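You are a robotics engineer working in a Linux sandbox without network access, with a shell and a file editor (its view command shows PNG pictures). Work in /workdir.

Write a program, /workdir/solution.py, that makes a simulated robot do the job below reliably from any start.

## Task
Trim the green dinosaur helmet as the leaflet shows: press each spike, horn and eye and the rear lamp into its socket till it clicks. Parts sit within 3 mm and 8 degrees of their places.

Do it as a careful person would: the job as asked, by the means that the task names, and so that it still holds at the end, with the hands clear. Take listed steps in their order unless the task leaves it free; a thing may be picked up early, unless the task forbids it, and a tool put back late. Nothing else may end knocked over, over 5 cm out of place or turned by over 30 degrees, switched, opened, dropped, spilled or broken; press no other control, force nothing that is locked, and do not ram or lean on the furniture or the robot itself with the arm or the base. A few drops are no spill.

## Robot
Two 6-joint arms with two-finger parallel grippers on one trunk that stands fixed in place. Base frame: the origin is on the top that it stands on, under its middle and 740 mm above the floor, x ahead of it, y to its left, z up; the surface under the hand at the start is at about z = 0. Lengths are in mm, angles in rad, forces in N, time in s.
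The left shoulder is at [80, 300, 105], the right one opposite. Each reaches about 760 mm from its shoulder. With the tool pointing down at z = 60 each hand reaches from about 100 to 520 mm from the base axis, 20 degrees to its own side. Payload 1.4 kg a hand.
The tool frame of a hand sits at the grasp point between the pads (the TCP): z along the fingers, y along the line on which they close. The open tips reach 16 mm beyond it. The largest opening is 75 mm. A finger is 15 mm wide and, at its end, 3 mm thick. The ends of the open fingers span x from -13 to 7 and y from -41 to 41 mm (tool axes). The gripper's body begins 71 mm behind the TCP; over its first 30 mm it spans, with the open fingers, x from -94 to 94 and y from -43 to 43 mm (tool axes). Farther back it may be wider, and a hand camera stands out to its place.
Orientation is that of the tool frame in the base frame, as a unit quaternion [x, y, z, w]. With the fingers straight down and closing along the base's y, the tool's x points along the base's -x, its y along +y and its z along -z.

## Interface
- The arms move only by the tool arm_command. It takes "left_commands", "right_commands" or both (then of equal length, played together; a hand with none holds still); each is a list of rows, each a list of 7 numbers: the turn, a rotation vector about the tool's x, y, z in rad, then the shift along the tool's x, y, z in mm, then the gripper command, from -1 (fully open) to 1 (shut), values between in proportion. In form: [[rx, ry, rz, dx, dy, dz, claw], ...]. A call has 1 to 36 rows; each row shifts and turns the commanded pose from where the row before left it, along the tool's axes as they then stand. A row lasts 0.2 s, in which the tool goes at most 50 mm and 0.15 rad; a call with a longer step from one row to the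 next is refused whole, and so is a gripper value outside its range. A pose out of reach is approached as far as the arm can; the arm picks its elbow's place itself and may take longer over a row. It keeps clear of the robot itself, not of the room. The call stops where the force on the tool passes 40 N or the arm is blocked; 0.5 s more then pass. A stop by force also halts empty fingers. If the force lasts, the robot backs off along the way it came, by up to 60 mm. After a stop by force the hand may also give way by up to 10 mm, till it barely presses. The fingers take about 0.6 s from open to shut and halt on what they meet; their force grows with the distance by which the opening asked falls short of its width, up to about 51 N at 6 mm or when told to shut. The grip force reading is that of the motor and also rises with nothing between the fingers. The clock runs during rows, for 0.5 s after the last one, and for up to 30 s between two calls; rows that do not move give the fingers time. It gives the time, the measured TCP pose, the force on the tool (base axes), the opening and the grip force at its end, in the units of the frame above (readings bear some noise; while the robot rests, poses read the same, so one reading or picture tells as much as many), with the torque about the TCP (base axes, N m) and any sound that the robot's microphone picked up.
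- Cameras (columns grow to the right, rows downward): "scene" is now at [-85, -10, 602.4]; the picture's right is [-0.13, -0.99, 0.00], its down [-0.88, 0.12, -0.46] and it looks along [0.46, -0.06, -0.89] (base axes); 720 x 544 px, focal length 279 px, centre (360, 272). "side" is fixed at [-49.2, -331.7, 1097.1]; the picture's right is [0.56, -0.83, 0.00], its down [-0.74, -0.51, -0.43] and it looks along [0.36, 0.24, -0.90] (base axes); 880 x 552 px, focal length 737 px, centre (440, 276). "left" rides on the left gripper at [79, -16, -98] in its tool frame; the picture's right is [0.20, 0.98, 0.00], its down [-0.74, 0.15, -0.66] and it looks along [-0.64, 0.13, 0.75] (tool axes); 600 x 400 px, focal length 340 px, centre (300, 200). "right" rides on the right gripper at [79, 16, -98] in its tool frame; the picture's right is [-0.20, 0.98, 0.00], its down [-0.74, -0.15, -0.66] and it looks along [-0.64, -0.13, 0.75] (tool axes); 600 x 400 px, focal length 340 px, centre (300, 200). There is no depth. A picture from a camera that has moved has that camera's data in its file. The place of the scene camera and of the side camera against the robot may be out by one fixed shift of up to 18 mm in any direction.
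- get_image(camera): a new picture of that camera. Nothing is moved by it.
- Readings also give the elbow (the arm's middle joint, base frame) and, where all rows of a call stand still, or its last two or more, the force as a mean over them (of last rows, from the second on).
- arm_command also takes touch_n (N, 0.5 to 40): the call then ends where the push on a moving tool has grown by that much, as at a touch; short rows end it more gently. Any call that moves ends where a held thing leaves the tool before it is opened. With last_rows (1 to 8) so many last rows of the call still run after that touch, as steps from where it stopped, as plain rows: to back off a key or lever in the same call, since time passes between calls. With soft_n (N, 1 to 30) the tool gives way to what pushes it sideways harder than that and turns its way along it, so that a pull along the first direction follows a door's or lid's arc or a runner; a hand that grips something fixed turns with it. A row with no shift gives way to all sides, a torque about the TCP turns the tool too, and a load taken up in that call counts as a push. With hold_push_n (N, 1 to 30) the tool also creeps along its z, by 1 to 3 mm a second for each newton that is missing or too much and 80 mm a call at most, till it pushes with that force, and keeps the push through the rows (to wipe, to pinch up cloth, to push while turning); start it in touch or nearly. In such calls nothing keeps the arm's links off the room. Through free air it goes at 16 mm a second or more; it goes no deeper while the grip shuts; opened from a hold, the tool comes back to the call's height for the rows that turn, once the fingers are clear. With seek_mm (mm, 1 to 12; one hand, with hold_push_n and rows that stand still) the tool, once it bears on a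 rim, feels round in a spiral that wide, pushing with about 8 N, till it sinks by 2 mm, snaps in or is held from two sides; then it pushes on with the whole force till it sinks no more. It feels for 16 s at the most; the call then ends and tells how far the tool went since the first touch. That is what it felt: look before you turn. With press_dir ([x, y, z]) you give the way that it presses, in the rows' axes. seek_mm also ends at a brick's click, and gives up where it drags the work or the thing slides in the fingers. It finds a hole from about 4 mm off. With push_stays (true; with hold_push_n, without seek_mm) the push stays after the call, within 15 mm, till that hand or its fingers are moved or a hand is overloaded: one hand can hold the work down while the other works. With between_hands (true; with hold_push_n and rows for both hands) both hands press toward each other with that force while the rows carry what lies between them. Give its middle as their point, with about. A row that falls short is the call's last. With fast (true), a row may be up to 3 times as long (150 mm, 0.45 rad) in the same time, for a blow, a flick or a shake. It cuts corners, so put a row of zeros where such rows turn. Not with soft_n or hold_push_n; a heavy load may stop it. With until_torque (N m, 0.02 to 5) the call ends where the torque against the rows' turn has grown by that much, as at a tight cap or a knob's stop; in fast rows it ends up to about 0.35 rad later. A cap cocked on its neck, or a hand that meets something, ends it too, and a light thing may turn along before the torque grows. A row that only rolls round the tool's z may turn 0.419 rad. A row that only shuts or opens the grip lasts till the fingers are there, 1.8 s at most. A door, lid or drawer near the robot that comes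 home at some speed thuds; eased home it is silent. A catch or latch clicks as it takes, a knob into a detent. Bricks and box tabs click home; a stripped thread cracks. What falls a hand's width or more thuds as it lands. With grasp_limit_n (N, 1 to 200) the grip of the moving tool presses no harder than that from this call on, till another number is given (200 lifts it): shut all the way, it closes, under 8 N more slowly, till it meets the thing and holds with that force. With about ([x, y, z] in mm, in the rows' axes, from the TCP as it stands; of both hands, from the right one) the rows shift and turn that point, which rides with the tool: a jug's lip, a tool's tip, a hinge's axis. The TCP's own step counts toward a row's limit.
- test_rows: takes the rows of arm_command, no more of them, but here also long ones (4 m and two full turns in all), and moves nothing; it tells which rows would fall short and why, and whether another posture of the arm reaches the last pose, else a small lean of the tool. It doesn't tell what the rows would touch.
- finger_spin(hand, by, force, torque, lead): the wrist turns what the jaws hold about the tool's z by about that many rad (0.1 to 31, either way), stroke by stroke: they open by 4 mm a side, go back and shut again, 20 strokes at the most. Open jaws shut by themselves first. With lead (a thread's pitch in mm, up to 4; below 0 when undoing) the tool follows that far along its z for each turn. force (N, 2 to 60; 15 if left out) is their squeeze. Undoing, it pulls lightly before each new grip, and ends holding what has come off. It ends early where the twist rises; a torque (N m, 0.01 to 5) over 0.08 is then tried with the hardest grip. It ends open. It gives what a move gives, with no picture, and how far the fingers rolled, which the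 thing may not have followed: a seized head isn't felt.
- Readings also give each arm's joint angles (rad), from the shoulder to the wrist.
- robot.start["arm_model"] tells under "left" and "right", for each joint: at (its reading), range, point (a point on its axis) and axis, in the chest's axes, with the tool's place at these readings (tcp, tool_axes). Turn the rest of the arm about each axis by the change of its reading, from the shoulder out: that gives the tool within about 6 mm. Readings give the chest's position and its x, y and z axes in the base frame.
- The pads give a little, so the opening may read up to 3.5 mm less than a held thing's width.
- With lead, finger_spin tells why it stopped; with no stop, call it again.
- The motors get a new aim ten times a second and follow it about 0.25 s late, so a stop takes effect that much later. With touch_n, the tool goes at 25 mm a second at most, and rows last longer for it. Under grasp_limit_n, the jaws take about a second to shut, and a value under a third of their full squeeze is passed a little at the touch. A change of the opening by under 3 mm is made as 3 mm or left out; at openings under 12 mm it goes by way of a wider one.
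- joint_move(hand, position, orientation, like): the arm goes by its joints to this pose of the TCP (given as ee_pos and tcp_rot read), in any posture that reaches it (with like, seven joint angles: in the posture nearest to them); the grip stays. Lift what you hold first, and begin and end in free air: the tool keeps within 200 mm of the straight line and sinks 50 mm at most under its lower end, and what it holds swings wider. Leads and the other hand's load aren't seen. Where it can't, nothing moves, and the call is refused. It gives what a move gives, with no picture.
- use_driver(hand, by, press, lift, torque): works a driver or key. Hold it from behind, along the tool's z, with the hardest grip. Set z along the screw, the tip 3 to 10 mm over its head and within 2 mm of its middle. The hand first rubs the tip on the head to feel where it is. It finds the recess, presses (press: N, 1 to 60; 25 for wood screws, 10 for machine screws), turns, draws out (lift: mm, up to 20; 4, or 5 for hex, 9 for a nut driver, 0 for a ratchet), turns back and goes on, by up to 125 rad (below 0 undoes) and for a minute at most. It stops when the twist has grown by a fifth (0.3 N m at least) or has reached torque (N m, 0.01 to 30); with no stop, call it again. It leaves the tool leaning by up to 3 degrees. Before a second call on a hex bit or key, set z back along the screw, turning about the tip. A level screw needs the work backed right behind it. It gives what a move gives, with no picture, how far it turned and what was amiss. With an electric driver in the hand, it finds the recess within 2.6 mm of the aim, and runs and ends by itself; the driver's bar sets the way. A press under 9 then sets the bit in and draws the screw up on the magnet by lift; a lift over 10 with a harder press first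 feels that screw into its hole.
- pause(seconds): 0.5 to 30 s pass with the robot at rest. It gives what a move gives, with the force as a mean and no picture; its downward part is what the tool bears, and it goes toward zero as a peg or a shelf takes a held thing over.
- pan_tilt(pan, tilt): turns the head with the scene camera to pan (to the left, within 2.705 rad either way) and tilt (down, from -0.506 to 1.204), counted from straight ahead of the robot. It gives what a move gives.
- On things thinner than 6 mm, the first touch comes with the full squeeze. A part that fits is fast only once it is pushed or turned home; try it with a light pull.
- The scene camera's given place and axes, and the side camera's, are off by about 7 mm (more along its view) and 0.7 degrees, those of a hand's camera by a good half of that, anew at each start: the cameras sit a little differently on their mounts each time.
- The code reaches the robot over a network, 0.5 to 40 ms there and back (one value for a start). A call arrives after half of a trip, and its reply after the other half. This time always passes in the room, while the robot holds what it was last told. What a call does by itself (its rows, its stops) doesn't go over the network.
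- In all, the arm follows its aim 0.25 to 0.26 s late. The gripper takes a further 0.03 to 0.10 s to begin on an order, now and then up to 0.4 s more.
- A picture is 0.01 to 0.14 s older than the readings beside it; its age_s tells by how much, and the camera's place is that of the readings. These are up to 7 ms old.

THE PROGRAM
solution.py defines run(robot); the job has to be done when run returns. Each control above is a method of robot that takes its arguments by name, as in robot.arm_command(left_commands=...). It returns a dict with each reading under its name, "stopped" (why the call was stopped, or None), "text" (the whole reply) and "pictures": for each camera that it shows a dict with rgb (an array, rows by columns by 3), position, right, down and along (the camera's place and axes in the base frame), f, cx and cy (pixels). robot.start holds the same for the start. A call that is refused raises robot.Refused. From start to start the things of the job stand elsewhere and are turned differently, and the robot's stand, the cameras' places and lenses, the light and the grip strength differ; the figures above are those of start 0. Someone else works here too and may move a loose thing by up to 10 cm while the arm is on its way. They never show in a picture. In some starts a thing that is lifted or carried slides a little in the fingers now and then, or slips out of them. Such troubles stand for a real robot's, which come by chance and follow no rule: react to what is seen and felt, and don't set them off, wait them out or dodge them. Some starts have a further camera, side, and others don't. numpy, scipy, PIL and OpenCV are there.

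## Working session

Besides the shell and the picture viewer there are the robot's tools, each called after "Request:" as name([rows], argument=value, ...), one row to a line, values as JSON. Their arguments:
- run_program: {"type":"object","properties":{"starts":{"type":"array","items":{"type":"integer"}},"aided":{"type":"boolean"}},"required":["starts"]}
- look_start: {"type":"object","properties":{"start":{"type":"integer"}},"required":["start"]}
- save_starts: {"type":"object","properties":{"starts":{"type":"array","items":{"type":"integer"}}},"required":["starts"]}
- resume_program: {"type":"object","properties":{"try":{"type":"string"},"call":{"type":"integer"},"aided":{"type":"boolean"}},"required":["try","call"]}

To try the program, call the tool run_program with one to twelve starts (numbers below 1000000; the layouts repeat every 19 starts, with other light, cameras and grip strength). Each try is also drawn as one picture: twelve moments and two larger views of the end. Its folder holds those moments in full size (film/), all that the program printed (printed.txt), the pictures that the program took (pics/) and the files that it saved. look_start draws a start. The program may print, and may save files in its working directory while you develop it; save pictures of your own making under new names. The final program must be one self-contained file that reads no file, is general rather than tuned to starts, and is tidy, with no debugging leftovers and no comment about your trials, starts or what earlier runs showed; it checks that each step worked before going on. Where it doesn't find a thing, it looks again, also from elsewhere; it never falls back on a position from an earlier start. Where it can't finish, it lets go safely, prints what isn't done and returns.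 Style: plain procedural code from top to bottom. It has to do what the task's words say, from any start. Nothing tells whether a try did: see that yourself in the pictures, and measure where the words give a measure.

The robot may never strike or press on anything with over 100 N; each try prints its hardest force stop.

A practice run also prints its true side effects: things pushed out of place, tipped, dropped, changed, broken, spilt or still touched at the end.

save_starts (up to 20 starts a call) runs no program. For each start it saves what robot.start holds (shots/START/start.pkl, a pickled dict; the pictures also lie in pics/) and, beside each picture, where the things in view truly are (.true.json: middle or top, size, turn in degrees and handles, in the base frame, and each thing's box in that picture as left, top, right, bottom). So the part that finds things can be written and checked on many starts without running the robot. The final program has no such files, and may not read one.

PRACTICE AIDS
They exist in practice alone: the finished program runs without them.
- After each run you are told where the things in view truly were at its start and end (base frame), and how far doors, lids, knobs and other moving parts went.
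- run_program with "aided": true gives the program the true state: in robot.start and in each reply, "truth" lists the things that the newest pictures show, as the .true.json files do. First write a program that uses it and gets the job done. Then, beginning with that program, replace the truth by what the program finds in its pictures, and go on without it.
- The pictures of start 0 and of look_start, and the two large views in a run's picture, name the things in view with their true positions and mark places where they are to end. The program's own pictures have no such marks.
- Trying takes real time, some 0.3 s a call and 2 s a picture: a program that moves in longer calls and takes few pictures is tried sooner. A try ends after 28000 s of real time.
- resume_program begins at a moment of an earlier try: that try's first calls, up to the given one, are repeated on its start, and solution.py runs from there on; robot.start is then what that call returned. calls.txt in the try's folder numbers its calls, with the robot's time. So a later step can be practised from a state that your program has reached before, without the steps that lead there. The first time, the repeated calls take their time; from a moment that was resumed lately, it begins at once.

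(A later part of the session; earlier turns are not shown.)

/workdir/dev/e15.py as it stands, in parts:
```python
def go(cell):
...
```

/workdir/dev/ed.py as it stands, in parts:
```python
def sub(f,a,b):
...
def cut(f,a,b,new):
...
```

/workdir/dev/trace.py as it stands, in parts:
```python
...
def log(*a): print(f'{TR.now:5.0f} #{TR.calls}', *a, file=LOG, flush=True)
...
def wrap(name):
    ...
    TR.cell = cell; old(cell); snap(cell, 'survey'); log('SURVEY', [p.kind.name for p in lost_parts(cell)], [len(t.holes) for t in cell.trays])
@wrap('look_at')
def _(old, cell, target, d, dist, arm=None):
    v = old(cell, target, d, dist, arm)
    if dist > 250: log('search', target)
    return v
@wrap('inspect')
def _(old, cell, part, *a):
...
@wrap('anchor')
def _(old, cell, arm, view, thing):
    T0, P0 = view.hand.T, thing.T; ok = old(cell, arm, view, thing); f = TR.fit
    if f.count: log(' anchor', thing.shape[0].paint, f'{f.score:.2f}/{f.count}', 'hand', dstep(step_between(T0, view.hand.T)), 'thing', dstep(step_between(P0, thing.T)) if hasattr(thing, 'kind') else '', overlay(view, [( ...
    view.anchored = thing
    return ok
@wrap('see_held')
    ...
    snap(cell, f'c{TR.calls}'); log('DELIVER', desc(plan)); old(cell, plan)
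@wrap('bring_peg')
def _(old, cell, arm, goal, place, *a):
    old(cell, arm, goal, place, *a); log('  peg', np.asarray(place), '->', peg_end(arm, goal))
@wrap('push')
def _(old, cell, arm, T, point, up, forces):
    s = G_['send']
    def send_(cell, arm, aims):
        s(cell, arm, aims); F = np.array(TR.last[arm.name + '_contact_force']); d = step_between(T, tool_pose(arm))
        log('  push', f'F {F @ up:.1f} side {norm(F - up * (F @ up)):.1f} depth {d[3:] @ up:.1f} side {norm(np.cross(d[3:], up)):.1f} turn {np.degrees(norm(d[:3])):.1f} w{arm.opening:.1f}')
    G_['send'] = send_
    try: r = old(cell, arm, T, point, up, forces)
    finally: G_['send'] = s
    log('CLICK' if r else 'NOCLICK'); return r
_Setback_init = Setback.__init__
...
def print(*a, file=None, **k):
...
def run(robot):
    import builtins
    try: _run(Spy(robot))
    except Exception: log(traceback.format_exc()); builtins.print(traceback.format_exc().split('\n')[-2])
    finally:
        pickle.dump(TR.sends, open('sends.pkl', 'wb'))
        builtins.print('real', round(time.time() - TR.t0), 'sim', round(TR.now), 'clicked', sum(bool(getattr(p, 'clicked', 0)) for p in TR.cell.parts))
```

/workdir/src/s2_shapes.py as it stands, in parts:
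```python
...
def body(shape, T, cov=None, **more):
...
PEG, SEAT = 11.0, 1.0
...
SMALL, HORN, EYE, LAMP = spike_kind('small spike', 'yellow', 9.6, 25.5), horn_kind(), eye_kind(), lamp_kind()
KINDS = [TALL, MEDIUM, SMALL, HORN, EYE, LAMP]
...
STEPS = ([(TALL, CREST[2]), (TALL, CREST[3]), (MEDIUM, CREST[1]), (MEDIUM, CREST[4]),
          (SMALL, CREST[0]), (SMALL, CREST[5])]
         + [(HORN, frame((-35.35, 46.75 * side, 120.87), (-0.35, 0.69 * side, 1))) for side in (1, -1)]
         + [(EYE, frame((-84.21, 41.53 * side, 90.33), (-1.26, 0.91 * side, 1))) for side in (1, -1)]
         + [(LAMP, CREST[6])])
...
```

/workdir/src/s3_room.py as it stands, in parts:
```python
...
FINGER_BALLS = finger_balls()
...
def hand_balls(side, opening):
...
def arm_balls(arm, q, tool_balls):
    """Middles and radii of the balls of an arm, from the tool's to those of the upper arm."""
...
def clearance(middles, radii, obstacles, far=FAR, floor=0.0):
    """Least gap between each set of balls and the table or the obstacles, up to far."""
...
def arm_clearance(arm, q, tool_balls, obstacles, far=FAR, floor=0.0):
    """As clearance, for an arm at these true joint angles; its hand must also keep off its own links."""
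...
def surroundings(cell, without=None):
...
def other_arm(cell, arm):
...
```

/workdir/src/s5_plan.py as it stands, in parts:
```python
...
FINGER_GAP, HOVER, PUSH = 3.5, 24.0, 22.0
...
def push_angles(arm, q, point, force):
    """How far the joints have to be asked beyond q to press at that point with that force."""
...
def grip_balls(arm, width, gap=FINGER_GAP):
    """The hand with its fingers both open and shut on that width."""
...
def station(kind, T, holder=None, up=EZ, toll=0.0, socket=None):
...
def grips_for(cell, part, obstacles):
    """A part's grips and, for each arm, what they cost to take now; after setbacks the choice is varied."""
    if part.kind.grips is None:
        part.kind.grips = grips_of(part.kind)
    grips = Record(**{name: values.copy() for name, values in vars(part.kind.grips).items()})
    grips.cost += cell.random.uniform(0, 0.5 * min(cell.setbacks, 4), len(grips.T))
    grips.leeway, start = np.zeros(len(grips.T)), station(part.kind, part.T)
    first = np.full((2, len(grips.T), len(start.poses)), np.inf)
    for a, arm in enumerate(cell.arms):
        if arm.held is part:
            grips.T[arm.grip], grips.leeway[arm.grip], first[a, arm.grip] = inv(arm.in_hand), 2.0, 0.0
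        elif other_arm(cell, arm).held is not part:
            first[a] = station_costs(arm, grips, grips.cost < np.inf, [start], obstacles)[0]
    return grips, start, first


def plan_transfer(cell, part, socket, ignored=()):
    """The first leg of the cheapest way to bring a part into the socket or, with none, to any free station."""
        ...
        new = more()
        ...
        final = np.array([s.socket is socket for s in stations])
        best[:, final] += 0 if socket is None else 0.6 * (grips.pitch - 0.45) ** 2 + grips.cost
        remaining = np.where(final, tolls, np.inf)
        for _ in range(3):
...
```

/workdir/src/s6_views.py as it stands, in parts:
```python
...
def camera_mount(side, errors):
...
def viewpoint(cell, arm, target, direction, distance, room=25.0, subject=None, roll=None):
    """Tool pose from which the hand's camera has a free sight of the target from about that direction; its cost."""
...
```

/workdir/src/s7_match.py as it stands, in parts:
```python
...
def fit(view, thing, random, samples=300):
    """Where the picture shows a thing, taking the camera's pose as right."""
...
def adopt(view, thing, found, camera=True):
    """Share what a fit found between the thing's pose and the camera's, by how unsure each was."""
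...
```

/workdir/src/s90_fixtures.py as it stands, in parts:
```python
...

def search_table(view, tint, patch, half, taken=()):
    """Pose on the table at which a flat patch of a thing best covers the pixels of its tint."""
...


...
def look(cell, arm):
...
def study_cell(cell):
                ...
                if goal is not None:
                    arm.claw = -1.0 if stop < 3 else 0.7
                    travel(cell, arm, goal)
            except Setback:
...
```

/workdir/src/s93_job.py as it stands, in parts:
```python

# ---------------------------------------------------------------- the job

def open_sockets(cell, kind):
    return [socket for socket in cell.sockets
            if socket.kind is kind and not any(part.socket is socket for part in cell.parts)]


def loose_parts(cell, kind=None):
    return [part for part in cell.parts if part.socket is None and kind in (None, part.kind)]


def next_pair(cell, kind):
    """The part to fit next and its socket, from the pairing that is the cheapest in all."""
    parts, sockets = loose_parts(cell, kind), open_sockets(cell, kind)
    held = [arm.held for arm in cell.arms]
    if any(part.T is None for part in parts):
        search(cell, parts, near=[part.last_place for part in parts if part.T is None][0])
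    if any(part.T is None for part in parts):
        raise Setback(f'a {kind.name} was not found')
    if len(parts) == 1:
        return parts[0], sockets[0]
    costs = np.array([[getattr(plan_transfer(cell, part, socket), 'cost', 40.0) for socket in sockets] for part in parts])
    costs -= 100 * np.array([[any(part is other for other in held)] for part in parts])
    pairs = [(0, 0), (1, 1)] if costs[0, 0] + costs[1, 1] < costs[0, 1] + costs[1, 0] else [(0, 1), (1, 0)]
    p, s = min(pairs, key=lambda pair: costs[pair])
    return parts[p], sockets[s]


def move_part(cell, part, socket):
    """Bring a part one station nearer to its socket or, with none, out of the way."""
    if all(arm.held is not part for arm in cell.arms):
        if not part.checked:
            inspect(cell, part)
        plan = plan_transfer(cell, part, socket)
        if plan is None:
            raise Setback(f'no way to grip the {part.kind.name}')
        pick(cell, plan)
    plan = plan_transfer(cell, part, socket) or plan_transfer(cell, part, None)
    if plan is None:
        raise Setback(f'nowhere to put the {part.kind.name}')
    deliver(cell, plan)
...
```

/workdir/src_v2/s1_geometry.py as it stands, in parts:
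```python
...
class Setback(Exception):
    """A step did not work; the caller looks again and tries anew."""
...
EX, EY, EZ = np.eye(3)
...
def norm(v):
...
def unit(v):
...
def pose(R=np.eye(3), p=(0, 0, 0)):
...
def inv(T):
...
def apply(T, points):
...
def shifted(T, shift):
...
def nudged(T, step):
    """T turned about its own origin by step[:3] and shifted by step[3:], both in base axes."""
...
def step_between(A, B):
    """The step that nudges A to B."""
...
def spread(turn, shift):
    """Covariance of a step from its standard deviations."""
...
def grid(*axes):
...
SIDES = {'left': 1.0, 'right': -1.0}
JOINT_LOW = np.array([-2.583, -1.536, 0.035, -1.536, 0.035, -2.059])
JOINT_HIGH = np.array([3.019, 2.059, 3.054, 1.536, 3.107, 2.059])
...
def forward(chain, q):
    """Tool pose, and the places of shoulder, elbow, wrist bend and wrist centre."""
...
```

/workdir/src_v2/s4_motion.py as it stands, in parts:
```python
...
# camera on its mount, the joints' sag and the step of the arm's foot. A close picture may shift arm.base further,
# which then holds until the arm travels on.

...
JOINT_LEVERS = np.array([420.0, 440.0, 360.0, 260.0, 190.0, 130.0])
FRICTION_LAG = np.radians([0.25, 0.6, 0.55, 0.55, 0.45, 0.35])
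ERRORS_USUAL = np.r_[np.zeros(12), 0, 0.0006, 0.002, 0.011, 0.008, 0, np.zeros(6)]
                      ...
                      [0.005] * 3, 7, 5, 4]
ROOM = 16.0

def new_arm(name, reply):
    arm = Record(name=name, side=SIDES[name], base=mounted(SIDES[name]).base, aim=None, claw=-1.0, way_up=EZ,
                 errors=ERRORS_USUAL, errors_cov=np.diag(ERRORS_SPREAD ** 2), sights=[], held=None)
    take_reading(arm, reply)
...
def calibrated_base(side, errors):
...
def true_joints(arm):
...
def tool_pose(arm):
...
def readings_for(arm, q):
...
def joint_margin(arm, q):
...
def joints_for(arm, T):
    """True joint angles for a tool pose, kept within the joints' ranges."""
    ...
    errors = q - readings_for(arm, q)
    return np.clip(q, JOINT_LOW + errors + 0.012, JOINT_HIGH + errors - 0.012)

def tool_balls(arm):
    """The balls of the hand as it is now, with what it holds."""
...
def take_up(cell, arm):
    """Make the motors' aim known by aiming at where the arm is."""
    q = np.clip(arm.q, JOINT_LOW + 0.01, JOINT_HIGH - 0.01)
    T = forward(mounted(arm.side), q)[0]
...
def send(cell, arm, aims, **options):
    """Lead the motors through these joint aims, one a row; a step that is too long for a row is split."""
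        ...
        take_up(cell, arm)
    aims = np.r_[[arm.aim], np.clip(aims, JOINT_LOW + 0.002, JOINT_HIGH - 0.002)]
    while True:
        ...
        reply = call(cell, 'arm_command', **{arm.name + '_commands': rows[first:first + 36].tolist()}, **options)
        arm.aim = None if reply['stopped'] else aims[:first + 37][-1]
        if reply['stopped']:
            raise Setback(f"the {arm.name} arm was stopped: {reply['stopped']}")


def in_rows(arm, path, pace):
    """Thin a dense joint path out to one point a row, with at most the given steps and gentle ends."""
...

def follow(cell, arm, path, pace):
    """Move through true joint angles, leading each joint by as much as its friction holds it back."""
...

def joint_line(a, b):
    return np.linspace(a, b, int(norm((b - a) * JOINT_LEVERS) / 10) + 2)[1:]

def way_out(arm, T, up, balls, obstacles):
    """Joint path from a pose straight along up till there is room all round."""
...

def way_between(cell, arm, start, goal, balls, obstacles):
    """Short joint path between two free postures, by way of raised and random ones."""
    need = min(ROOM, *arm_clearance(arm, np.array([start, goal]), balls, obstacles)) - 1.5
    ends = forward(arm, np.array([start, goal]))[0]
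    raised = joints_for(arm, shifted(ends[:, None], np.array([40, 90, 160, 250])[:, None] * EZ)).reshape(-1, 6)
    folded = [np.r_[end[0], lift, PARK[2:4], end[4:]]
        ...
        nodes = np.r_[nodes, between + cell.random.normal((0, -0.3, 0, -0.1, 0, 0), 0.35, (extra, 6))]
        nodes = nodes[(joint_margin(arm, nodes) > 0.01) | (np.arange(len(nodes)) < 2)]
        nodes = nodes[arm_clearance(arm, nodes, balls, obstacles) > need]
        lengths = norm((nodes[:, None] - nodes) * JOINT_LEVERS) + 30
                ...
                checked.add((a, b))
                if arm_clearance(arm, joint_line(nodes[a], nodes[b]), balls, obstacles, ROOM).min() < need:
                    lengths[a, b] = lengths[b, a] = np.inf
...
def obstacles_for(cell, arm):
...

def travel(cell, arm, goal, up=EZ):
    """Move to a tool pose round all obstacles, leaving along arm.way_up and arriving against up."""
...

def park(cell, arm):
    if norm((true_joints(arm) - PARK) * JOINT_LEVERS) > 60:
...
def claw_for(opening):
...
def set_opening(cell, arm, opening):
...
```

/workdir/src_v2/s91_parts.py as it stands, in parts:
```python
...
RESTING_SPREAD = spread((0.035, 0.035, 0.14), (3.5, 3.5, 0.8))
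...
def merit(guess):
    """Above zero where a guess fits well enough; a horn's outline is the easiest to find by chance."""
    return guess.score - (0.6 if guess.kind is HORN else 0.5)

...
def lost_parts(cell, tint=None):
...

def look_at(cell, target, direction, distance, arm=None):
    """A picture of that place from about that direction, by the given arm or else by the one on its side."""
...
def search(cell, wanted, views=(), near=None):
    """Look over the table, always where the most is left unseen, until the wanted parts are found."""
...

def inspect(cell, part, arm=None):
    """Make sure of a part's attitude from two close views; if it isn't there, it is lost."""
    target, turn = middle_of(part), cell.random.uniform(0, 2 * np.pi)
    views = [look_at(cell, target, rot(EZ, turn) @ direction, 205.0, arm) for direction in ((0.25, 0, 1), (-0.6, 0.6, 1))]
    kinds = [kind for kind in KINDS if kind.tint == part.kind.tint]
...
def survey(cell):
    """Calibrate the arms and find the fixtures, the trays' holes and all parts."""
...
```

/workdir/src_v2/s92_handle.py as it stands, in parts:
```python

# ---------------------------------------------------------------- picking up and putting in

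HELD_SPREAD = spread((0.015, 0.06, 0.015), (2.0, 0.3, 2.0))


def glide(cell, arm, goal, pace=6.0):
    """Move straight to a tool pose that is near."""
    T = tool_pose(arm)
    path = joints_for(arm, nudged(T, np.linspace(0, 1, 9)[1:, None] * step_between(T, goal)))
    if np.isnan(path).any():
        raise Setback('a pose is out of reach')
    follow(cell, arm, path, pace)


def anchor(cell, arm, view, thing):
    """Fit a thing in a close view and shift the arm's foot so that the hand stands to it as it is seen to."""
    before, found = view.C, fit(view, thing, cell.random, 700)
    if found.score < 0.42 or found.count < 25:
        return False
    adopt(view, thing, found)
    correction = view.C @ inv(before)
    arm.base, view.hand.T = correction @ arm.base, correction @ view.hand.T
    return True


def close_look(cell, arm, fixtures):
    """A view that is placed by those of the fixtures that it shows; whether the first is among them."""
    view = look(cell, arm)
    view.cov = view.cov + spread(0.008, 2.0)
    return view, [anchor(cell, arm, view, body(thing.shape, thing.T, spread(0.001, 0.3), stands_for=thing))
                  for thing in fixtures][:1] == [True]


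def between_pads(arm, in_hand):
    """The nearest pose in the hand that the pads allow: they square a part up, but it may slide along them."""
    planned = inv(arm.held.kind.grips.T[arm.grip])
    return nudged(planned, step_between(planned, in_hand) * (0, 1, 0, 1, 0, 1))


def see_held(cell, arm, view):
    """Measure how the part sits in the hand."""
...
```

```bash
cd /workdir; python - <<'E'
import sys;sys.path.insert(0,'dev')
from ed import *
sub('s91_parts.py','(0.6 if guess.kind is HORN','(0.66 if guess.kind is HORN')
f='s4_motion.py'
sub(f,'FRICTION_LAG = np.radians([0.25, 0.6, 0.55, 0.55, 0.45, 0.35])','USUAL_DRAG = np.radians([0.23, 0.53, 0.5, 0.42, 0.35, 0.35])')
sub(f,'ROOM = 16.0','ROOM, HEADROOM = 16.0, 42.0')
sub(f,'''# which then holds until the arm travels on.''','''# which then holds until the arm travels on. A joint comes to rest short of its aim by arm.droop, and by arm.drag
# against the way that it last went; both are learnt from every free move.''')
sub(f,"sights=[], held=None)","sights=[], held=None,\n                 droop=np.zeros(6), drag=USUAL_DRAG)")
sub(f,"JOINT_LOW + errors + 0.012, JOINT_HIGH + errors - 0.012","JOINT_LOW + errors + 0.025, JOINT_HIGH + errors - 0.025")
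sub(f,"np.clip(arm.q, JOINT_LOW + 0.01, JOINT_HIGH - 0.01)","np.clip(arm.q + arm.droop, JOINT_LOW + 0.015, JOINT_HIGH - 0.015)")
sub(f,"JOINT_LOW + 0.002, JOINT_HIGH - 0.002","JOINT_LOW + 0.015, JOINT_HIGH - 0.015")
sub(f,'''        arm.aim = None if reply['stopped'] else aims[:first + 37][-1]
        if reply['stopped']:
            raise Setback(f"the {arm.name} arm was stopped: {reply['stopped']}")
''','''        trouble = reply['stopped'] or 'out of reach' in reply['text'] and 'a row was out of reach'
        arm.aim = None if trouble else aims[:first + 37][-1]
        if trouble:
            raise Setback(f'the {arm.name} arm was stopped: {trouble}')
''')
cut(f,'def follow','def joint_line','''def follow(cell, arm, path, pace, free=True):
    """Move through true joint angles, leading each joint by as much as its friction holds it back."""
    if arm.aim is None:
        take_up(cell, arm)
    pace = np.broadcast_to(pace, len(path))
    goals = in_rows(arm, np.r_[[arm.q], readings_for(arm, path)], np.r_[pace[0], pace])
    aims, reached, ways, strain = [arm.aim], arm.q, np.zeros(6), arm.aim - arm.q - arm.droop
    for goal in goals:
        moving = abs(goal - reached) * JOINT_LEVERS > 0.35
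        ways, reached = np.where(moving, np.sign(goal - reached), ways), np.where(moving, goal, reached)
        drag = np.clip(ways * strain, arm.drag, arm.drag + 0.006 * (len(goals) == 1))
        aims.append(np.where(moving, goal + arm.droop + ways * drag, aims[-1]))
    send(cell, arm, aims[1:])
    if free and norm((reached - arm.q) * JOINT_LEVERS) > 18:
        arm.aim = None
        raise Setback(f'something holds the {arm.name} arm back')
    if free:
        surprise = np.clip(ways * (arm.aim - arm.q - arm.droop) - arm.drag, -0.01, 0.01)
        surprise = np.where(ways * (reached - arm.q) > 0, np.maximum(surprise, 0), surprise) * abs(ways)
        arm.droop, arm.drag = arm.droop + 0.22 * ways * surprise, np.maximum(arm.drag + 0.05 * surprise, 0.002)


''')
cut(f,'def way_out','def way_between','''def height_of(arm, q, balls):
    return clearance(*arm_balls(arm, q, balls), [], far=200.0)


def way_out(arm, T, up, balls, obstacles):
    """Joint path from a pose straight along up till there is room all round, and for unknown parts below."""
    path = joints_for(arm, shifted(T, np.arange(0, 100, 4.0)[:, None] * up))
    path = path[np.cumsum(np.isnan(path).any(1)) == 0]
    if not len(path):
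        raise Setback('a pose is out of reach')
    gaps = arm_clearance(arm, path, balls, obstacles)
    usable = np.cumsum(gaps < min(gaps[0], 0.0) - 3.0) == 0
    room = np.minimum(gaps, ROOM + 4) + 0.2 * np.minimum(height_of(arm, path, balls), HEADROOM + ROOM + 4)
    return path[:np.argmax(room - 1e3 * ~usable) + 1]


''')
sub(f,'''    ends = forward(arm, np.array([start, goal]))[0]
''','''    floor = min(HEADROOM, height_of(arm, np.array([start, goal]), balls).min() - need - 1.5)
    ends = forward(arm, np.array([start, goal]))[0]
''')
sub(f,"nodes = nodes[arm_clearance(arm, nodes, balls, obstacles) > need]","nodes = nodes[arm_clearance(arm, nodes, balls, obstacles, ROOM, floor) > need]")
sub(f,"balls, obstacles, ROOM).min() < need","balls, obstacles, ROOM, floor).min() < need")
sub(f,"joint_margin(arm, nodes) > 0.01","joint_margin(arm, nodes) > 0.025")
cut(f,'def travel','def park','''def travel(cell, arm, goal, up=EZ, opening=None):
    """Move to a tool pose round all obstacles, leaving along arm.way_up and arriving against up."""
    obstacles, balls = obstacles_for(cell, arm), tool_balls(arm)
    if opening is not None:
        balls = np.r_[balls, hand_balls(arm.side, opening)[:2 * len(FINGER_BALLS)]]
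    leaving = way_out(arm, tool_pose(arm), arm.way_up, balls, obstacles)
    if len(leaving) > 1:
        follow(cell, arm, leaving, np.clip(1.3 * arm_clearance(arm, leaving, balls, obstacles), 9.0, 30.0))
    arm.base = calibrated_base(arm.side, arm.errors)
    arriving = way_out(arm, goal, up, balls, obstacles)[::-1]
    path = np.r_[way_between(cell, arm, true_joints(arm), arriving[0], balls, obstacles), arriving]
    arm.way_up, arm.claw = up, arm.claw if opening is None else claw_for(opening)
    follow(cell, arm, path, np.clip(1.3 * arm_clearance(arm, path, balls, obstacles), 9.0, 42.0))


''')
sub('s90_fixtures.py','''                    arm.claw = -1.0 if stop < 3 else 0.7
                    travel(cell, arm, goal)''','''                    travel(cell, arm, goal, opening=75.0 if stop < 3 else 11.0)''')
f='s91_parts.py'
cut(f,'def look_at','def search','''def look_at(cell, target, direction, distance):
    """A picture of that place from about that direction, by the arm on its side unless that has a poor view."""
    first = cell.arms[int(target[1] < cell.helmet.T[1, 3] / 2)]
    for limit, arm in itertools.product((2.6, np.inf), (first, other_arm(cell, first))):
        park(cell, other_arm(cell, arm))
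        goal, cost = viewpoint(cell, arm, target, direction, distance, 18.0 if distance < 250 else 60.0)
        if cost < limit:
            travel(cell, arm, goal, opening=60.0)
            return look(cell, arm)
    raise Setback('a place is out of sight of both hands')


''')
sub(f,"def inspect(cell, part, arm=None):","def inspect(cell, part):")
sub(f,"205.0, arm) for","205.0) for")
open('src/s92_handle.py','w').write('''

# ---------------------------------------------------------------- picking up
# arm.in_hand is the held part's pose in the tool's frame as last seen; arm.gripped is what it was when the fingers shut.

HELD_SPREAD = spread((0.015, 0.05, 0.015), (1.6, 0.3, 1.6))


def glide(cell, arm, goal, pace=6.0, free=True):
    """Move straight to a tool pose that is near."""
    T = tool_pose(arm)
    path = joints_for(arm, nudged(T, np.linspace(0, 1, 9)[1:, None] * step_between(T, goal)))
    if np.isnan(path).any():
        raise Setback('a pose is out of reach')
    follow(cell, arm, path, pace, free)


def settle(cell, arm, goal):
    """Glide to a pose and make up for the joints that stuck; gives what is left to go."""
    for _ in range(4):
        glide(cell, arm, goal)
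        miss = norm(step_between(tool_pose(arm), goal)[3:])
        if miss < 1.1:
            break
    return miss


def anchor(cell, arm, view, thing, least_score):
    """Fit a thing in a close view and shift the arm's foot so that the hand stands to it as it is seen to.

    Gives whether the thing was there, or None where the view can't tell.
    """
    before, found = view.C, fit(view, thing, cell.random, 700)
    if found.count < 25:
        return None
    if found.score > least_score:
        adopt(view, thing, found)
        correction = view.C @ inv(before)
        arm.base, view.hand.T = correction @ arm.base, correction @ view.hand.T
    return bool(found.score > least_score)


def close_look(cell, arm, fixtures, doubt=1.0):
    """A view that is placed by those of the fixtures that it shows."""
    view = look(cell, arm)
    view.cov, view.placed = view.cov + doubt ** 2 * spread(0.008, 2.0), False
    for thing in fixtures:
        trim = [part for part in cell.parts if part.socket is not None and thing is cell.helmet]
        known = body(thing.shape, thing.T, spread(0.001, 0.3), stands_for=thing, trim=trim)
        view.placed |= bool(anchor(cell, arm, view, known, 0.33 if len(fixtures) == 1 else 0.45))
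    return view


def between_pads(arm, in_hand):
    """The nearest pose in the hand that the pads allow: they square a part up, but it may slide along them."""
    planned = inv(arm.held.kind.grips.T[arm.grip])
    return nudged(planned, step_between(planned, in_hand) * (0, 1, 0, 1, 0, 1))


def check_hold(arm):
    if not -4.5 < arm.opening - arm.held.kind.grips.width[arm.grip] < 2.0:
        raise Setback(f'the {arm.name} hand does not hold the {arm.held.kind.name} squarely')


def see_held(cell, arm, view):
    """Measure how the part sits in the hand; if it is not about where it was gripped, it has slid."""
    check_hold(arm)
    part, turn = arm.held, block_diag(*[view.hand.T[:3, :3]] * 2)
    own, fits = Record(**{**vars(view), 'cov': spread(0.002, 0.4)}), []
    for doubt in (1.0, 2.5, 5.0):
        cov = spread((1, doubt, 1), (doubt, 1, doubt)) @ HELD_SPREAD
        part.T, part.cov = view.hand.T @ arm.gripped, turn @ cov @ turn.T
        fits.append(fit(own, part, cell.random, int(500 * doubt)))
        if fits[-1].score > 0.62 or fits[-1].count < 15:
            break
    best = int(np.argmax([found.score - 0.08 * k for k, found in enumerate(fits)]))
    if fits[best].score > 0.42:
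        arm.in_hand = inv(view.hand.T) @ fits[best].T
        arm.gripped = between_pads(arm, arm.in_hand) if best else arm.gripped
    part.T = view.hand.T @ arm.in_hand


def widest_opening(cell, arm, part, tool, width):
    """As much room for the part as its neighbours leave."""
    q, obstacles = joints_for(arm, tool), surroundings(cell, part)
    gaps = [gap for gap in (8.0, 6.5, 5.0) if clearance(*arm_balls(arm, q, grip_balls(arm, width, gap)), obstacles) > 2]
    return width + 2 * max(gaps + [FINGER_GAP])


def pick(cell, plan):
    arm, part, grips = plan.arm, plan.part, plan.part.kind.grips
    part.T, grip, width = plan.start, grips.T[plan.grip], grips.width[plan.grip]
    park(cell, other_arm(cell, arm))
    opening = widest_opening(cell, arm, part, part.T @ grip, width)
    above = way_out(arm, part.T @ grip, EZ, hand_balls(arm.side, opening), obstacles_for(cell, arm))
    travel(cell, arm, shifted(part.T @ grip, np.clip(4.0 * (len(above) - 1), HOVER, 48.0) * EZ), opening=opening)
    part.cov, part.checked = spread((0.025, 0.025, 0.06), (2.5, 2.5, 0.7)), False
    if anchor(cell, arm, close_look(cell, arm, cell.trays), part, 0.45) is not False:
        glide(cell, arm, shifted(part.T @ grip, 13.0 * EZ))
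        seen = anchor(cell, arm, close_look(cell, arm, cell.trays), part, 0.42) is not False
    else:
        seen = False
    if not seen:
        raise Setback(f'the {part.kind.name} is not where it was')
    if settle(cell, arm, part.T @ grip) > 4.5:
        raise Setback(f'the fingers do not get down beside the {part.kind.name}')
    in_hand = inv(tool_pose(arm)) @ part.T
    arm.held, arm.grip, arm.failures = part, plan.grip, 0
    arm.gripped = arm.in_hand = between_pads(arm, in_hand)
    set_opening(cell, arm, 0.0)
    check_hold(arm)
    glide(cell, arm, shifted(tool_pose(arm), HOVER * EZ), 8.0)
    see_held(cell, arm, look(cell, arm))


# ---------------------------------------------------------------- putting in

def peg_end(arm, goal):
    """Where the end of the held part's peg is, in the frame of its goal."""
    return apply(inv(goal) @ tool_pose(arm) @ arm.in_hand, -PEG * EZ)


def tool_for(arm, goal, place):
    """Tool pose that brings the end of the peg to that place in the frame of its goal."""
    return goal @ pose(p=place + PEG * EZ) @ inv(arm.in_hand)


def see_landing(cell, arm, holder, goal):
    """Where the peg has got to. An arm that presses on something bends, so its readings don't tell."""
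    base, view = arm.base, close_look(cell, arm, [holder], doubt=1.8)
    see_held(cell, arm, view)
    landing = peg_end(arm, goal) + (0.0 if view.placed else 1.5) * EZ
    arm.base = base
    return landing


def enter(cell, arm, holder, goal):
    """Lower the peg into its hole; gives how far it still has to go.

    A picture leaves the peg's place unsure, above all along the line of sight. The errors are samples of that
    doubt; each landing on the rim tells how high the rim is and where the hole is not.
    """
    see_held(cell, arm, close_look(cell, arm, [holder]))
    glide(cell, arm, tool_for(arm, goal, 8.0 * EZ))
    sight = unit((inv(goal) @ tool_pose(arm) @ camera_mount(arm.side, arm.errors))[:3, 3])
    errors = cell.random.normal(0, 0.8, (2000, 3)) + 2.2 * cell.random.standard_t(5, (2000, 1)) * sight
    spots = grid(*[np.arange(-7, 7.1, 0.5)] * 2, (0,))
    hits = np.exp(-0.5 * (norm(spots[:, None, :2] + errors[:, :2]) / 1.2) ** 2)
    chances, drift = np.ones(len(errors)), np.zeros(3)
    for _ in range(10):
        see_held(cell, arm, close_look(cell, arm, [holder]))
        aim, rim = spots[np.argmax(hits @ chances)], -np.average(errors[:, 2], weights=chances)
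        settle(cell, arm, tool_for(arm, goal, aim - drift + (rim + 5.0) * EZ))
        glide(cell, arm, tool_for(arm, goal, aim - drift + (rim - 9.0) * EZ), 5.0, free=False)
        landing = see_landing(cell, arm, holder, goal)
        if cell.clicked or landing[2] < rim - 5.5:
            return landing[2] - rim + PEG
        truly = landing + errors
        chances *= (np.exp(-0.5 * (truly[:, 2] / 0.8) ** 2) + 0.02) * (1 - 0.85 * np.exp(-norm(truly[:, :2]) ** 2 / 2))
        drift += 0.4 * np.clip(landing - aim, -3, 3) * (1, 1, 0)
        glide(cell, arm, tool_for(arm, goal, aim - drift + (landing[2] + 7.0) * EZ))
    raise Setback('the peg did not find its hole')


def push(cell, arm, T, point, up, forces):
    """From the tool pose T, press against up with more and more force until something clicks; then ease off."""
    q = joints_for(arm, T)
    free = arm.aim + readings_for(arm, q) - arm.q
    for force in forces:
        if not cell.clicked:
            send(cell, arm, np.linspace(arm.aim, free + push_angles(arm, q, point, -force * up), 4)[1:])
    send(cell, arm, np.linspace(arm.aim, free, 4)[1:])


def let_go(cell, arm, up):
    """Open the hand and draw it off the part."""
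    part, tool = arm.held, tool_pose(arm)
    part.T, part.cov = tool @ arm.in_hand, RESTING_SPREAD
    set_opening(cell, arm, widest_opening(cell, arm, part, tool, max(arm.opening + 1, part.kind.grips.width[arm.grip])))
    arm.held = None
    glide(cell, arm, shifted(tool, HOVER * up))


def deliver(cell, plan):
    arm, part, goal, holder, up = plan.arm, plan.part, plan.goal, plan.station.holder, plan.station.up
    park(cell, other_arm(cell, arm))
    travel(cell, arm, shifted(goal, HOVER * up) @ inv(arm.in_hand), up)
    arm.failures, cell.clicked = arm.failures + 1, False
    if holder is None:
        see_held(cell, arm, close_look(cell, arm, cell.trays + [cell.helmet]))
        glide(cell, arm, shifted(goal, 5.0 * EZ) @ inv(arm.in_hand))
        glide(cell, arm, shifted(goal, -3.0 * EZ) @ inv(arm.in_hand), 3.0, free=False)
        let_go(cell, arm, up)
        return
    rest = enter(cell, arm, holder, goal)
    seated = shifted(tool_pose(arm), -rest * up)
    if plan.station.socket is None:
        glide(cell, arm, shifted(seated, -2.0 * up), 3.0, free=False)
    else:
        push(cell, arm, seated, goal[:3, 3], up, (8, 14, 18, 22, 26, 30))
        if not cell.clicked:
            glide(cell, arm, shifted(seated, HOVER * up))
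            raise Setback(f'the {part.kind.name} did not click')
    part.socket = plan.station.socket
    try:
        let_go(cell, arm, up)
    finally:
        part.T, part.checked = goal, True
''')
open('src/s93_job.py','w').write('''

# ---------------------------------------------------------------- the job

def open_sockets(cell, kind):
    return [socket for socket in cell.sockets
            if socket.kind is kind and not any(part.socket is socket for part in cell.parts)]


def loose_parts(cell, kind=None):
    return [part for part in cell.parts if part.socket is None and kind in (None, part.kind)]


def next_pair(cell, kind):
    """The part to fit next and its socket, from the pairing that is the cheapest in all."""
    lost = [part for part in lost_parts(cell) if part.last_place is not None or part.kind is kind]
    if lost:
        search(cell, lost, near=lost[0].last_place)
    parts, sockets = [part for part in loose_parts(cell, kind) if part.T is not None], open_sockets(cell, kind)
    if not parts:
        raise Setback(f'a {kind.name} was not found')
    if len(sockets) == 1:
        return parts[0], sockets[0]
    costs = np.array([[getattr(plan_transfer(cell, part, socket), 'cost', 40.0) for socket in sockets] for part in parts])
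    p, s = np.unravel_index(np.argmin(1.01 * costs + costs[::-1, ::-1] * (len(parts) - 1)), costs.shape)
    return parts[p], sockets[s]


def move_part(cell, part, socket):
    """Bring a part one station nearer to its socket or, with none, out of the way."""
    if all(arm.held is not part for arm in cell.arms):
        if not part.checked:
            inspect(cell, part)
        plan = plan_transfer(cell, part, socket)
        if plan is None:
            raise Setback(f'no way to grip the {part.kind.name}')
        pick(cell, plan)
    plan = plan_transfer(cell, part, socket) or plan_transfer(cell, part, None)
    if plan is None:
        raise Setback(f'nowhere to put the {part.kind.name}')
    deliver(cell, plan)


def recover(cell):
    """After a setback: give up a part that is gone from the hand or held askew."""
    for arm in cell.arms:
        if arm.held is not None:
            try:
                check_hold(arm)
            except Setback:
                let_go(cell, arm, arm.way_up)


def fit_kind(cell, kind):
    """Fit all parts of a kind; gives whether that was done."""
    cell.setbacks, part, socket = 0, None, None
    for _ in range(30):
        try:
            recover(cell)
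            if part is None or part.socket is not None or part.T is None:
                part, socket = next_pair(cell, kind)
            move_part(cell, part, socket)
        except Setback as setback:
            print('Trying again:', setback)
            cell.setbacks += 1
        if not open_sockets(cell, kind):
            return True
        if cell.setbacks > 7:
            break
    return False


def run(robot):
    cell = Record(robot=robot, arms=[new_arm(name, robot.start) for name in SIDES], fixtures=[], clicked=False,
                  setbacks=0, random=np.random.default_rng(0),
                  sockets=[Record(kind=kind, T=T @ pose(p=SEAT * EZ)) for kind, T in STEPS],
                  parts=[body(kind.shape, None, kind=kind, socket=None, last_place=None) for kind, _ in STEPS])
    survey(cell)
    for kind in KINDS:
        fit_kind(cell, kind)
    for arm in cell.arms:
        park(cell, arm)
''')
sub('s5_plan.py',"""        best[:, final] += 0 if socket is None else 0.6 * (grips.pitch - 0.45) ** 2 + grips.cost
""","""        best[:, final] += 0 if socket is None else 0.6 * (grips.pitch - 0.45) ** 2 + grips.cost + grips.failed
""")
sub('s5_plan.py',"grips.leeway, start = np.zeros(len(grips.T)), station(part.kind, part.T)","(grips.leeway, grips.failed), start = np.zeros((2, len(grips.T))), station(part.kind, part.T)")
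sub('s5_plan.py',"""inv(arm.in_hand), 2.0, 0.0
""","""inv(arm.in_hand), 2.0, 0.0
            grips.failed[arm.grip] = 2.0 * arm.failures ** 2
""")
f='/workdir/dev/trace.py'
cut(f,"@wrap('look_at')","@wrap('inspect')","""@wrap('look_at')
def _(old, cell, target, d, dist):
    v = old(cell, target, d, dist)
    if dist > 250: log('search', target)
    return v
""")
sub(f,"def _(old, cell, arm, view, thing):\n    T0, P0 = view.hand.T, thing.T; ok = old(cell, arm, view, thing)","def _(old, cell, arm, view, thing, least):\n    T0, P0 = view.hand.T, thing.T; ok = old(cell, arm, view, thing, least)")
sub(f,"    view.anchored = thing\n","    if f.count: view.anchored = thing\n")
cut(f,"@wrap('bring_peg')","@wrap('push')","""@wrap('settle')
def _(old, cell, arm, goal):
    n = TR.calls; m = old(cell, arm, goal); TR.settled = goal; log(f'  settle {TR.calls - n} {m:.1f}'); return m
@wrap('see_landing')
def _(old, cell, arm, holder, goal):
    r = peg_end(arm, goal); a = apply(inv(goal) @ TR.settled @ arm.in_hand, -PEG * EZ); l = old(cell, arm, holder, goal); log('  TAP from', a, 'read', r, 'seen', l); return l
""")
sub(f,"log('CLICK' if r else 'NOCLICK'); return r","log('CLICK' if cell.clicked else 'NOCLICK'); return r")
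sub(f,"sum(bool(getattr(p, 'clicked', 0)) for p in TR.cell.parts)","sum(p.socket is not None for p in TR.cell.parts)")
E
grep -n "last_place\|def lose" -A1 src/s91_parts.py | head; dev/build.sh dev/trace.py; cat dev/plan1.py
```

```text
190:def lose(part):
191:    part.T, part.last_place, part.checked = None, part.T[:3, 3], False
192-
1970 solution.py
from vis import *
import lib
def desc(cell,p):
    if p is None: return 'NONE'
    g=p.part.kind.grips;st=p.station
    return f"{p.arm.name[0]} w{g.width[p.grip]:.0f} p{np.degrees(g.pitch[p.grip]):.0f} c{g.cost[p.grip]:.1f} ->{'S' if st.socket else 'H' if st.holder else 'T'} {p.cost:.1f}"
def simulate(cell,s):
    cell.setbacks=0;cell.sockets=[Record(kind=k,T=T) for k,T in STEPS];cell.robot=None
    for p in cell.parts: p.kind=[k for k in KINDS if k.name==p.kind.name][0];p.last_place=None
    for kind in KINDS:
        while open_sockets(cell,kind):
            t0=time.time();part,socket=next_pair(cell,kind);out=[f'{s} {kind.name[:6]:6s} ({part.T[0,3]:.0f},{part.T[1,3]:.0f}) t{np.degrees(np.arccos(np.clip(part.T[2,2],-1,1))):.0f}']
            for _ in range(5):
                p=plan_transfer(cell,part,socket);out.append(desc(cell,p))
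                if p is None: break
                part.T=p.goal
                if p.station.socket: break
            part.T,part.socket=seat_of(cell,socket),socket
            print(' | '.join(out),f'{time.time()-t0:.1f}s')
if __name__=='__main__':
  for s in map(int,sys.argv[1:]):
    cell,shots,marks,truth=pickle.load(open(f'/tmp/c010_{s}.pkl','rb'))
    cell.parts+=[body(k.shape,None,kind=k,socket=None) for k,_ in STEPS]
    for t in cell.trays: t.holes=TRAY_HOLES;t.shape=TRAY
    V=[view_of(cell,shots[i]) for i in sorted(shots)[:22]]
    refit_leaflet(cell,V);spot_parts(cell,V,14)
    for t in cell.trays: find_holes(cell,t,V)
    simulate(cell,s)
```

Request:
run_program(starts=[0,2,4,5])

```text
start 0: the program ran to its end; ended at 1678 s after 1166 calls; force stops 0; side effects: dino eye2 is still touched; picture: runs/016_start0/film.png
truly, at the start (base frame, mm): small spike middle [209.0, 52.0, 6.0], turned -146.0 degrees; medium spike middle [483.0, -426.0, 6.0], turned -139.0 degrees; tall spike middle [408.0, 80.0, 33.0], turned -90.0 degrees; tall spike middle [333.0, -460.0, 33.0], turned -90.0 degrees; medium spike middle [229.0, 168.0, 6.0], turned -156.0 degrees; small spike middle [349.0, -539.0, 6.0], turned -91.0 degrees; dinosaur horn middle [351.0, 320.0, 25.0], turned -135.0 degrees; dinosaur horn middle [396.0, -596.0, 9.0], turned 42.0 degrees; dinosaur eye middle [460.0, 160.0, 16.0], turned -68.0 degrees; dinosaur eye middle [198.0, -202.0, 16.0], turned 125.0 degrees; rear lamp middle [585.0, 2.0, 15.0], turned -62.0 degrees; dinosaur helmet middle [370.0, -120.0, 78.0], turned -90.0 degrees; leaflet middle [643.0, -367.0, 133.0], turned -96.0 degrees
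truly, at the end (base frame, mm): small spike middle [376.0, 474.0, 115.0], turned 45.0 degrees; medium spike middle [397.0, 453.0, 132.0], turned -136.0 degrees; tall spike middle [421.0, 429.0, 142.0], turned 45.0 degrees; tall spike middle [446.0, 403.0, 139.0], turned 44.0 degrees; medium spike middle [469.0, 381.0, 123.0], turned 45.0 degrees; small spike middle [487.0, 362.0, 101.0], turned -136.0 degrees; dinosaur horn middle [414.0, 357.0, 118.0], turned -149.0 degrees; dinosaur horn middle [493.0, 435.0, 118.0], turned 162.0 degrees; dinosaur eye middle [460.0, 160.0, 16.0], turned -68.0 degrees; dinosaur eye middle [306.0, -478.0, 322.0], turned 4.0 degrees; rear lamp middle [585.0, 2.0, 15.0], turned -62.0 degrees; dinosaur helmet middle [425.0, 425.0, 63.0], turned 45.0 degrees; leaflet middle [643.0, -367.0, 133.0], turned -96.0 degrees
real 2195 sim 1678 clicked 7

start 2: the program ran to its end; ended at 996 s after 676 calls; force stops 0; side effects: none; picture: runs/016_start2/film.png
truly, at the start (base frame, mm): small spike middle [249.0, 74.0, 6.0], turned -63.0 degrees; medium spike middle [161.0, -540.0, 6.0], turned -161.0 degrees; tall spike middle [408.0, 30.0, 33.0], turned -90.0 degrees; tall spike middle [333.0, -510.0, 33.0], turned -90.0 degrees; medium spike middle [153.0, -28.0, 6.0], turned -78.0 degrees; small spike middle [482.0, -360.0, 6.0], turned 32.0 degrees; dinosaur horn middle [459.0, -37.0, 25.0], turned 67.0 degrees; dinosaur horn middle [322.0, -304.0, 25.0], turned 46.0 degrees; dinosaur eye middle [237.0, 193.0, 16.0], turned -53.0 degrees; dinosaur eye middle [463.0, -463.0, 16.0], turned 20.0 degrees; rear lamp middle [504.0, 190.0, 15.0], turned -45.0 degrees; dinosaur helmet middle [370.0, -170.0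, 78.0], turned -90.0 degrees; leaflet middle [615.0, -446.0, 133.0], turned -91.0 degrees
truly, at the end (base frame, mm): small spike middle [439.0, -165.0, 130.0], turned 93.0 degrees; medium spike middle [307.0, -172.0, 138.0], turned 93.0 degrees; tall spike middle [339.0, -171.0, 154.0], turned -87.0 degrees; tall spike middle [375.0, -169.0, 157.0], turned -87.0 degrees; medium spike middle [409.0, -167.0, 147.0], turned 92.0 degrees; small spike middle [281.0, -174.0, 116.0], turned -87.0 degrees; dinosaur horn middle [326.0, -116.0, 133.0], turned 121.0 degrees; dinosaur horn middle [332.0, -226.0, 133.0], turned -171.0 degrees; dinosaur eye middle [278.0, -129.0, 93.0], turned -115.0 degrees; dinosaur eye middle [283.0, -218.0, 93.0], turned 112.0 degrees; rear lamp middle [464.0, -164.0, 103.0], turned -87.0 degrees; leaflet middle [615.0, -446.0, 133.0], turned -91.0 degrees; dinosaur helmet middle [369.0, -169.0, 78.0], turned -87.0 degrees
real 1295 sim 996 clicked 11

start 4: the program ran to its end; ended at 1802 s after 1223 calls; force stops 0; side effects: none; picture: runs/016_start4/film.png
truly, at the start (base frame, mm): small spike middle [203.0, -53.0, 6.0], turned 105.0 degrees; medium spike middle [287.0, -315.0, 6.0], turned 43.0 degrees; tall spike middle [408.0, 30.0, 33.0], turned -90.0 degrees; tall spike middle [333.0, -510.0, 33.0], turned -90.0 degrees; medium spike middle [129.0, 52.0, 6.0], turned -168.0 degrees; small spike middle [475.0, -449.0, 6.0], turned 126.0 degrees; dinosaur horn middle [345.0, 283.0, 25.0], turned 128.0 degrees; dinosaur horn middle [166.0, -306.0, 25.0], turned 168.0 degrees; dinosaur eye middle [275.0, 240.0, 16.0], turned 138.0 degrees; dinosaur eye middle [508.0, -537.0, 14.0], turned 93.0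 degrees; rear lamp middle [590.0, -16.0, 15.0], turned 159.0 degrees; dinosaur helmet middle [370.0, -170.0, 78.0], turned -90.0 degrees; leaflet middle [614.0, -547.0, 133.0], turned -90.0 degrees
truly, at the end (base frame, mm): small spike middle [282.0, -169.0, 116.0], turned -90.0 degrees; medium spike middle [308.0, -169.0, 138.0], turned 90.0 degrees; tall spike middle [340.0, -169.0, 154.0], turned -90.0 degrees; tall spike middle [376.0, -169.0, 157.0], turned -90.0 degrees; medium spike middle [410.0, -169.0, 147.0], turned 89.0 degrees; small spike middle [440.0, -169.0, 130.0], turned -90.0 degrees; dinosaur horn middle [330.0, -114.0, 133.0], turned 75.0 degrees; dinosaur horn middle [330.0, -224.0, 133.0], turned -94.0 degrees; dinosaur eye middle [281.0, -124.0, 93.0], turned 153.0 degrees; dinosaur eye middle [99.0, -260.0, 16.0], turned -21.0 degrees; rear lamp middle [590.0, -16.0, 15.0], turned 159.0 degrees; leaflet middle [614.0, -547.0, 133.0], turned -90.0 degrees; dinosaur helmet middle [370.0, -169.0, 78.0], turned -90.0 degrees
real 2271 sim 1802 clicked 9

start 5: the program ran to its end; ended at 1401 s after 868 calls; force stops 0; side effects: none; picture: runs/016_start5/film.png
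truly, at the start (base frame, mm): small spike middle [310.0, 223.0, 6.0], turned -3.0 degrees; medium spike middle [211.0, -497.0, 6.0], turned 103.0 degrees; tall spike middle [408.0, 30.0, 33.0], turned -90.0 degrees; tall spike middle [333.0, -510.0, 33.0], turned -90.0 degrees; medium spike middle [229.0, -23.0, 6.0], turned 34.0 degrees; small spike middle [320.0, -562.0, 6.0], turned 164.0 degrees; dinosaur horn middle [561.0, 71.0, 25.0], turned 164.0 degrees; dinosaur horn middle [287.0, -422.0, 25.0], turned -169.0 degrees; dinosaur eye middle [210.0, 182.0, 16.0], turned -12.0 degrees; dinosaur eye middle [354.0, -303.0, 16.0], turned -92.0 degrees; rear lamp middle [595.0, 173.0, 15.0], turned -23.0 degrees; dinosaur helmet middle [370.0, -170.0, 78.0], turned -90.0 degrees; leaflet middle [639.0, -413.0, 133.0], turned -94.0 degrees
truly, at the end (base frame, mm): small spike middle [310.0, 223.0, 6.0], turned -3.0 degrees; medium spike middle [408.0, -170.0, 147.0], turned 89.0 degrees; tall spike middle [338.0, -170.0, 154.0], turned -90.0 degrees; tall spike middle [374.0, -170.0, 157.0], turned -90.0 degrees; medium spike middle [306.0, -170.0, 138.0], turned 90.0 degrees; small spike middle [280.0, -170.0, 116.0], turned 90.0 degrees; dinosaur horn middle [328.0, -115.0, 133.0], turned 161.0 degrees; dinosaur horn middle [328.0, -225.0, 133.0], turned -107.0 degrees; dinosaur eye middle [280.0, -215.0, 93.0], turned 126.0 degrees; dinosaur eye middle [354.0, -303.0, 16.0], turned -92.0 degrees; rear lamp middle [464.0, -170.0, 103.0], turned -89.0 degrees; leaflet middle [639.0, -413.0, 133.0], turned -94.0 degrees; dinosaur helmet middle [368.0, -170.0, 78.0], turned -90.0 degrees
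real 1733 sim 1401 clicked 9
```

```bash
cd /workdir; cat > dev/sm.py <<'E'
import sys,re,glob
# usage: sm.py 016 [starts...] [-a]: compact story; without -a only troubles
run=sys.argv[1];allp='-a' in sys.argv;S=[a for a in sys.argv[2:] if a!='-a']
for d in sorted(glob.glob(f'/workdir/runs/{run}_start*'),key=lambda d:int(d.split('start')[-1])):
    s=d.split('start')[-1]
    if S and s not in S: continue
    items=[];taps=[]
    for l in open(d+'/trace.txt'):
        m=re.match(r'\s*(\d+) #(\d+) +(.*)',l)
        if not m:
            items.append([l.rstrip()[:150],1,0]);continue
        n,t=m.group(2),m.group(3)
        t=t.replace(' spike','').replace('right','R').replace('left','L')
        if t.startswith('PICK'): items.append([f"#{n} "+re.sub(r' ->.*','',t[5:]),0,0])
        elif t.startswith('DELIVER'):
            if not items or '->' in items[-1][0] or items[-1][1]: items.append([f"#{n} again",0,0])
            items[-1][0]+=f" #{n}"+re.search(r' ->\w',t).group(0)
        elif t.startswith('TAP'): items[-1][2]+=1
        elif t.startswith(('SETBACK','NOCLICK','Traceback')) or 'thud' in t:
            t=t.replace('SETBACK ','').replace('the ','')[:70]
            if not items: items.append(['',0,0])
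            if t not in items[-1][0]: items[-1][0]+=f' !#{n} {t}'
            items[-1][1]=1
        elif t.startswith('SURVEY'): items.append([t,'[]' not in t,0])
    print(f'== {s}',open(d+'/printed.txt').read().strip().split('\n')[-1][:60],'taps',''.join(str(min(i[2],9)) for i in items if i[2]))
    for t,bad,k in items:
        if bad or allp or k>4: print('  ',t[:260],f'[{k}]' if k else '')
E
python dev/sm.py 016
```

```text
== 0 real 2195 sim 1678 clicked 7 taps 231215963111991111111111111
    !#54 a place is out of sight of both hands 
   #282 medium R w12 p45 c0.1 #293 ->S [5]
   #345 small L w27 p55 c2.2 #354 ->H !#423 peg did not find its hole [10]
   #436 small L w27 p55 c2.2 #444 ->H [6]
   #619 horn L w19 p0 c0.0 #627 ->S !#650 a horn is not where it was !#675 a place is out of sight of both hands [1]
   #705 horn L w19 p65 c0.0 #717 ->S !#793 peg did not find its hole [10]
   #793 again #793 ->S !#863 peg did not find its hole [10]
   #876 horn L w19 p60 c0.0 #884 ->S !#898 L arm was stopped: stopped in row 3 (L hand): arm was blocked; command [1]
   #898 again #898 ->S !#901 something holds L arm back 
   #901 again #901 ->S !#904 something holds L arm back 
   #904 again #904 ->S !#907 something holds L arm back 
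   #907 again #907 ->S !#925 L arm was stopped: stopped in row 3 (L hand): arm was blocked; command [1]
   #933 eye R w27 p0 c0.0 #942 ->S !#959 NOCLICK !#960 eye did not click [1]
   #960 again #960 ->S !#978 NOCLICK !#979 eye did not click [1]
   #991 eye R w27 p20 c0.5 #1001 ->S !#1019 NOCLICK !#1020 eye did not click [1]
   #1020 again #1020 ->S !#1036 NOCLICK !#1037 eye did not click [1]
   #1051 eye R w27 p-15 c0.4 #1061 ->S !#1077 NOCLICK !#1078 eye did not click [1]
   #1078 again #1078 ->S !#1094 NOCLICK !#1095 eye did not click [1]
   #1109 eye R w27 p0 c0.4 #1121 ->S !#1139 NOCLICK !#1140 eye did not click [1]
   #1140 again #1140 ->S !#1156 NOCLICK !#1157 eye did not click !#1160 HEARD ['heard: thud'] !#1164 no way to grip lamp !#1164 L hand does not hold horn squarely !#1165 a pose is out of reach [1]
== 2 real 1295 sim 996 clicked 11 taps 1314111711231415
   #275 small R w12 p55 c0.1 #284 ->S [7]
   #389 small R w12 p10 c0.0 #398 ->S !#414 NOCLICK !#415 small did not click [1]
   #618 lamp L w22 p85 c1.0 #626 ->S [5]
== 4 real 2271 sim 1802 clicked 9 taps 22121213995311199919
   #396 small L w27 p55 c2.2 #405 ->H !#469 peg did not find its hole [10]
   #469 again #469 ->H !#538 peg did not find its hole [10]
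   #538 again #538 ->H [5]
   #623 horn L w19 p0 c0.0 #631 ->S !#654 a horn is not where it was !#661 a place is out of sight of both hands [1]
   #749 eye L w27 p60 c0.0 #758 ->S !#834 peg did not find its hole [10]
   #834 again #834 ->S !#909 peg did not find its hole [10]
   #921 eye L w27 p55 c0.0 #930 ->S !#1006 peg did not find its hole [10]
   #1006 again #1006 ->S !#1022 NOCLICK !#1023 eye did not click [1]
   #1023 again #1023 ->T !#1024 HEARD ['heard: thud'] !#1024 L arm was stopped: stopped in row 13 (L hand): held thing L tool; comm !#1024 L hand does not hold eye squarely !#1033 a eye is not where it was 
   #1051 eye L w27 p70 c0.0 #1059 ->T !#1072 a eye is not where it was 
   #1121 eye L w27 p60 c0.0 #1130 ->S !#1211 peg did not find its hole !#1219 no way to grip lamp !#1219 L hand does not hold eye squarely [10]
== 5 real 1733 sim 1401 clicked 9 taps 1312121114199291
   #347 small R w12 p10 c0.0 #359 ->S !#382 no way to grip small [1]
   #465 eye R w27 p-5 c0.0 !#475 fingers do not get down beside eye 
   #481 eye R w27 p-5 c0.0 #492 ->S !#493 something holds R arm back 
   #493 again #493 ->S !#493 no free way for R arm 
   #493 again #493 ->S !#493 no free way for R arm 
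   #493 again #493 ->S !#493 no free way for R arm 
   #493 again #493 ->S !#508 no free way for R arm !#515 no way to grip eye [1]
   #543 lamp L w22 p85 c1.0 #551 ->S !#627 peg did not find its hole [10]
   #627 again #627 ->S !#695 peg did not find its hole [10]
   #707 lamp L w22 p80 c1.3 #718 ->S !#735 a pose is out of reach [2]
   #748 lamp L w22 p85 c1.0 #760 ->S !#830 peg did not find its hole [10]
```

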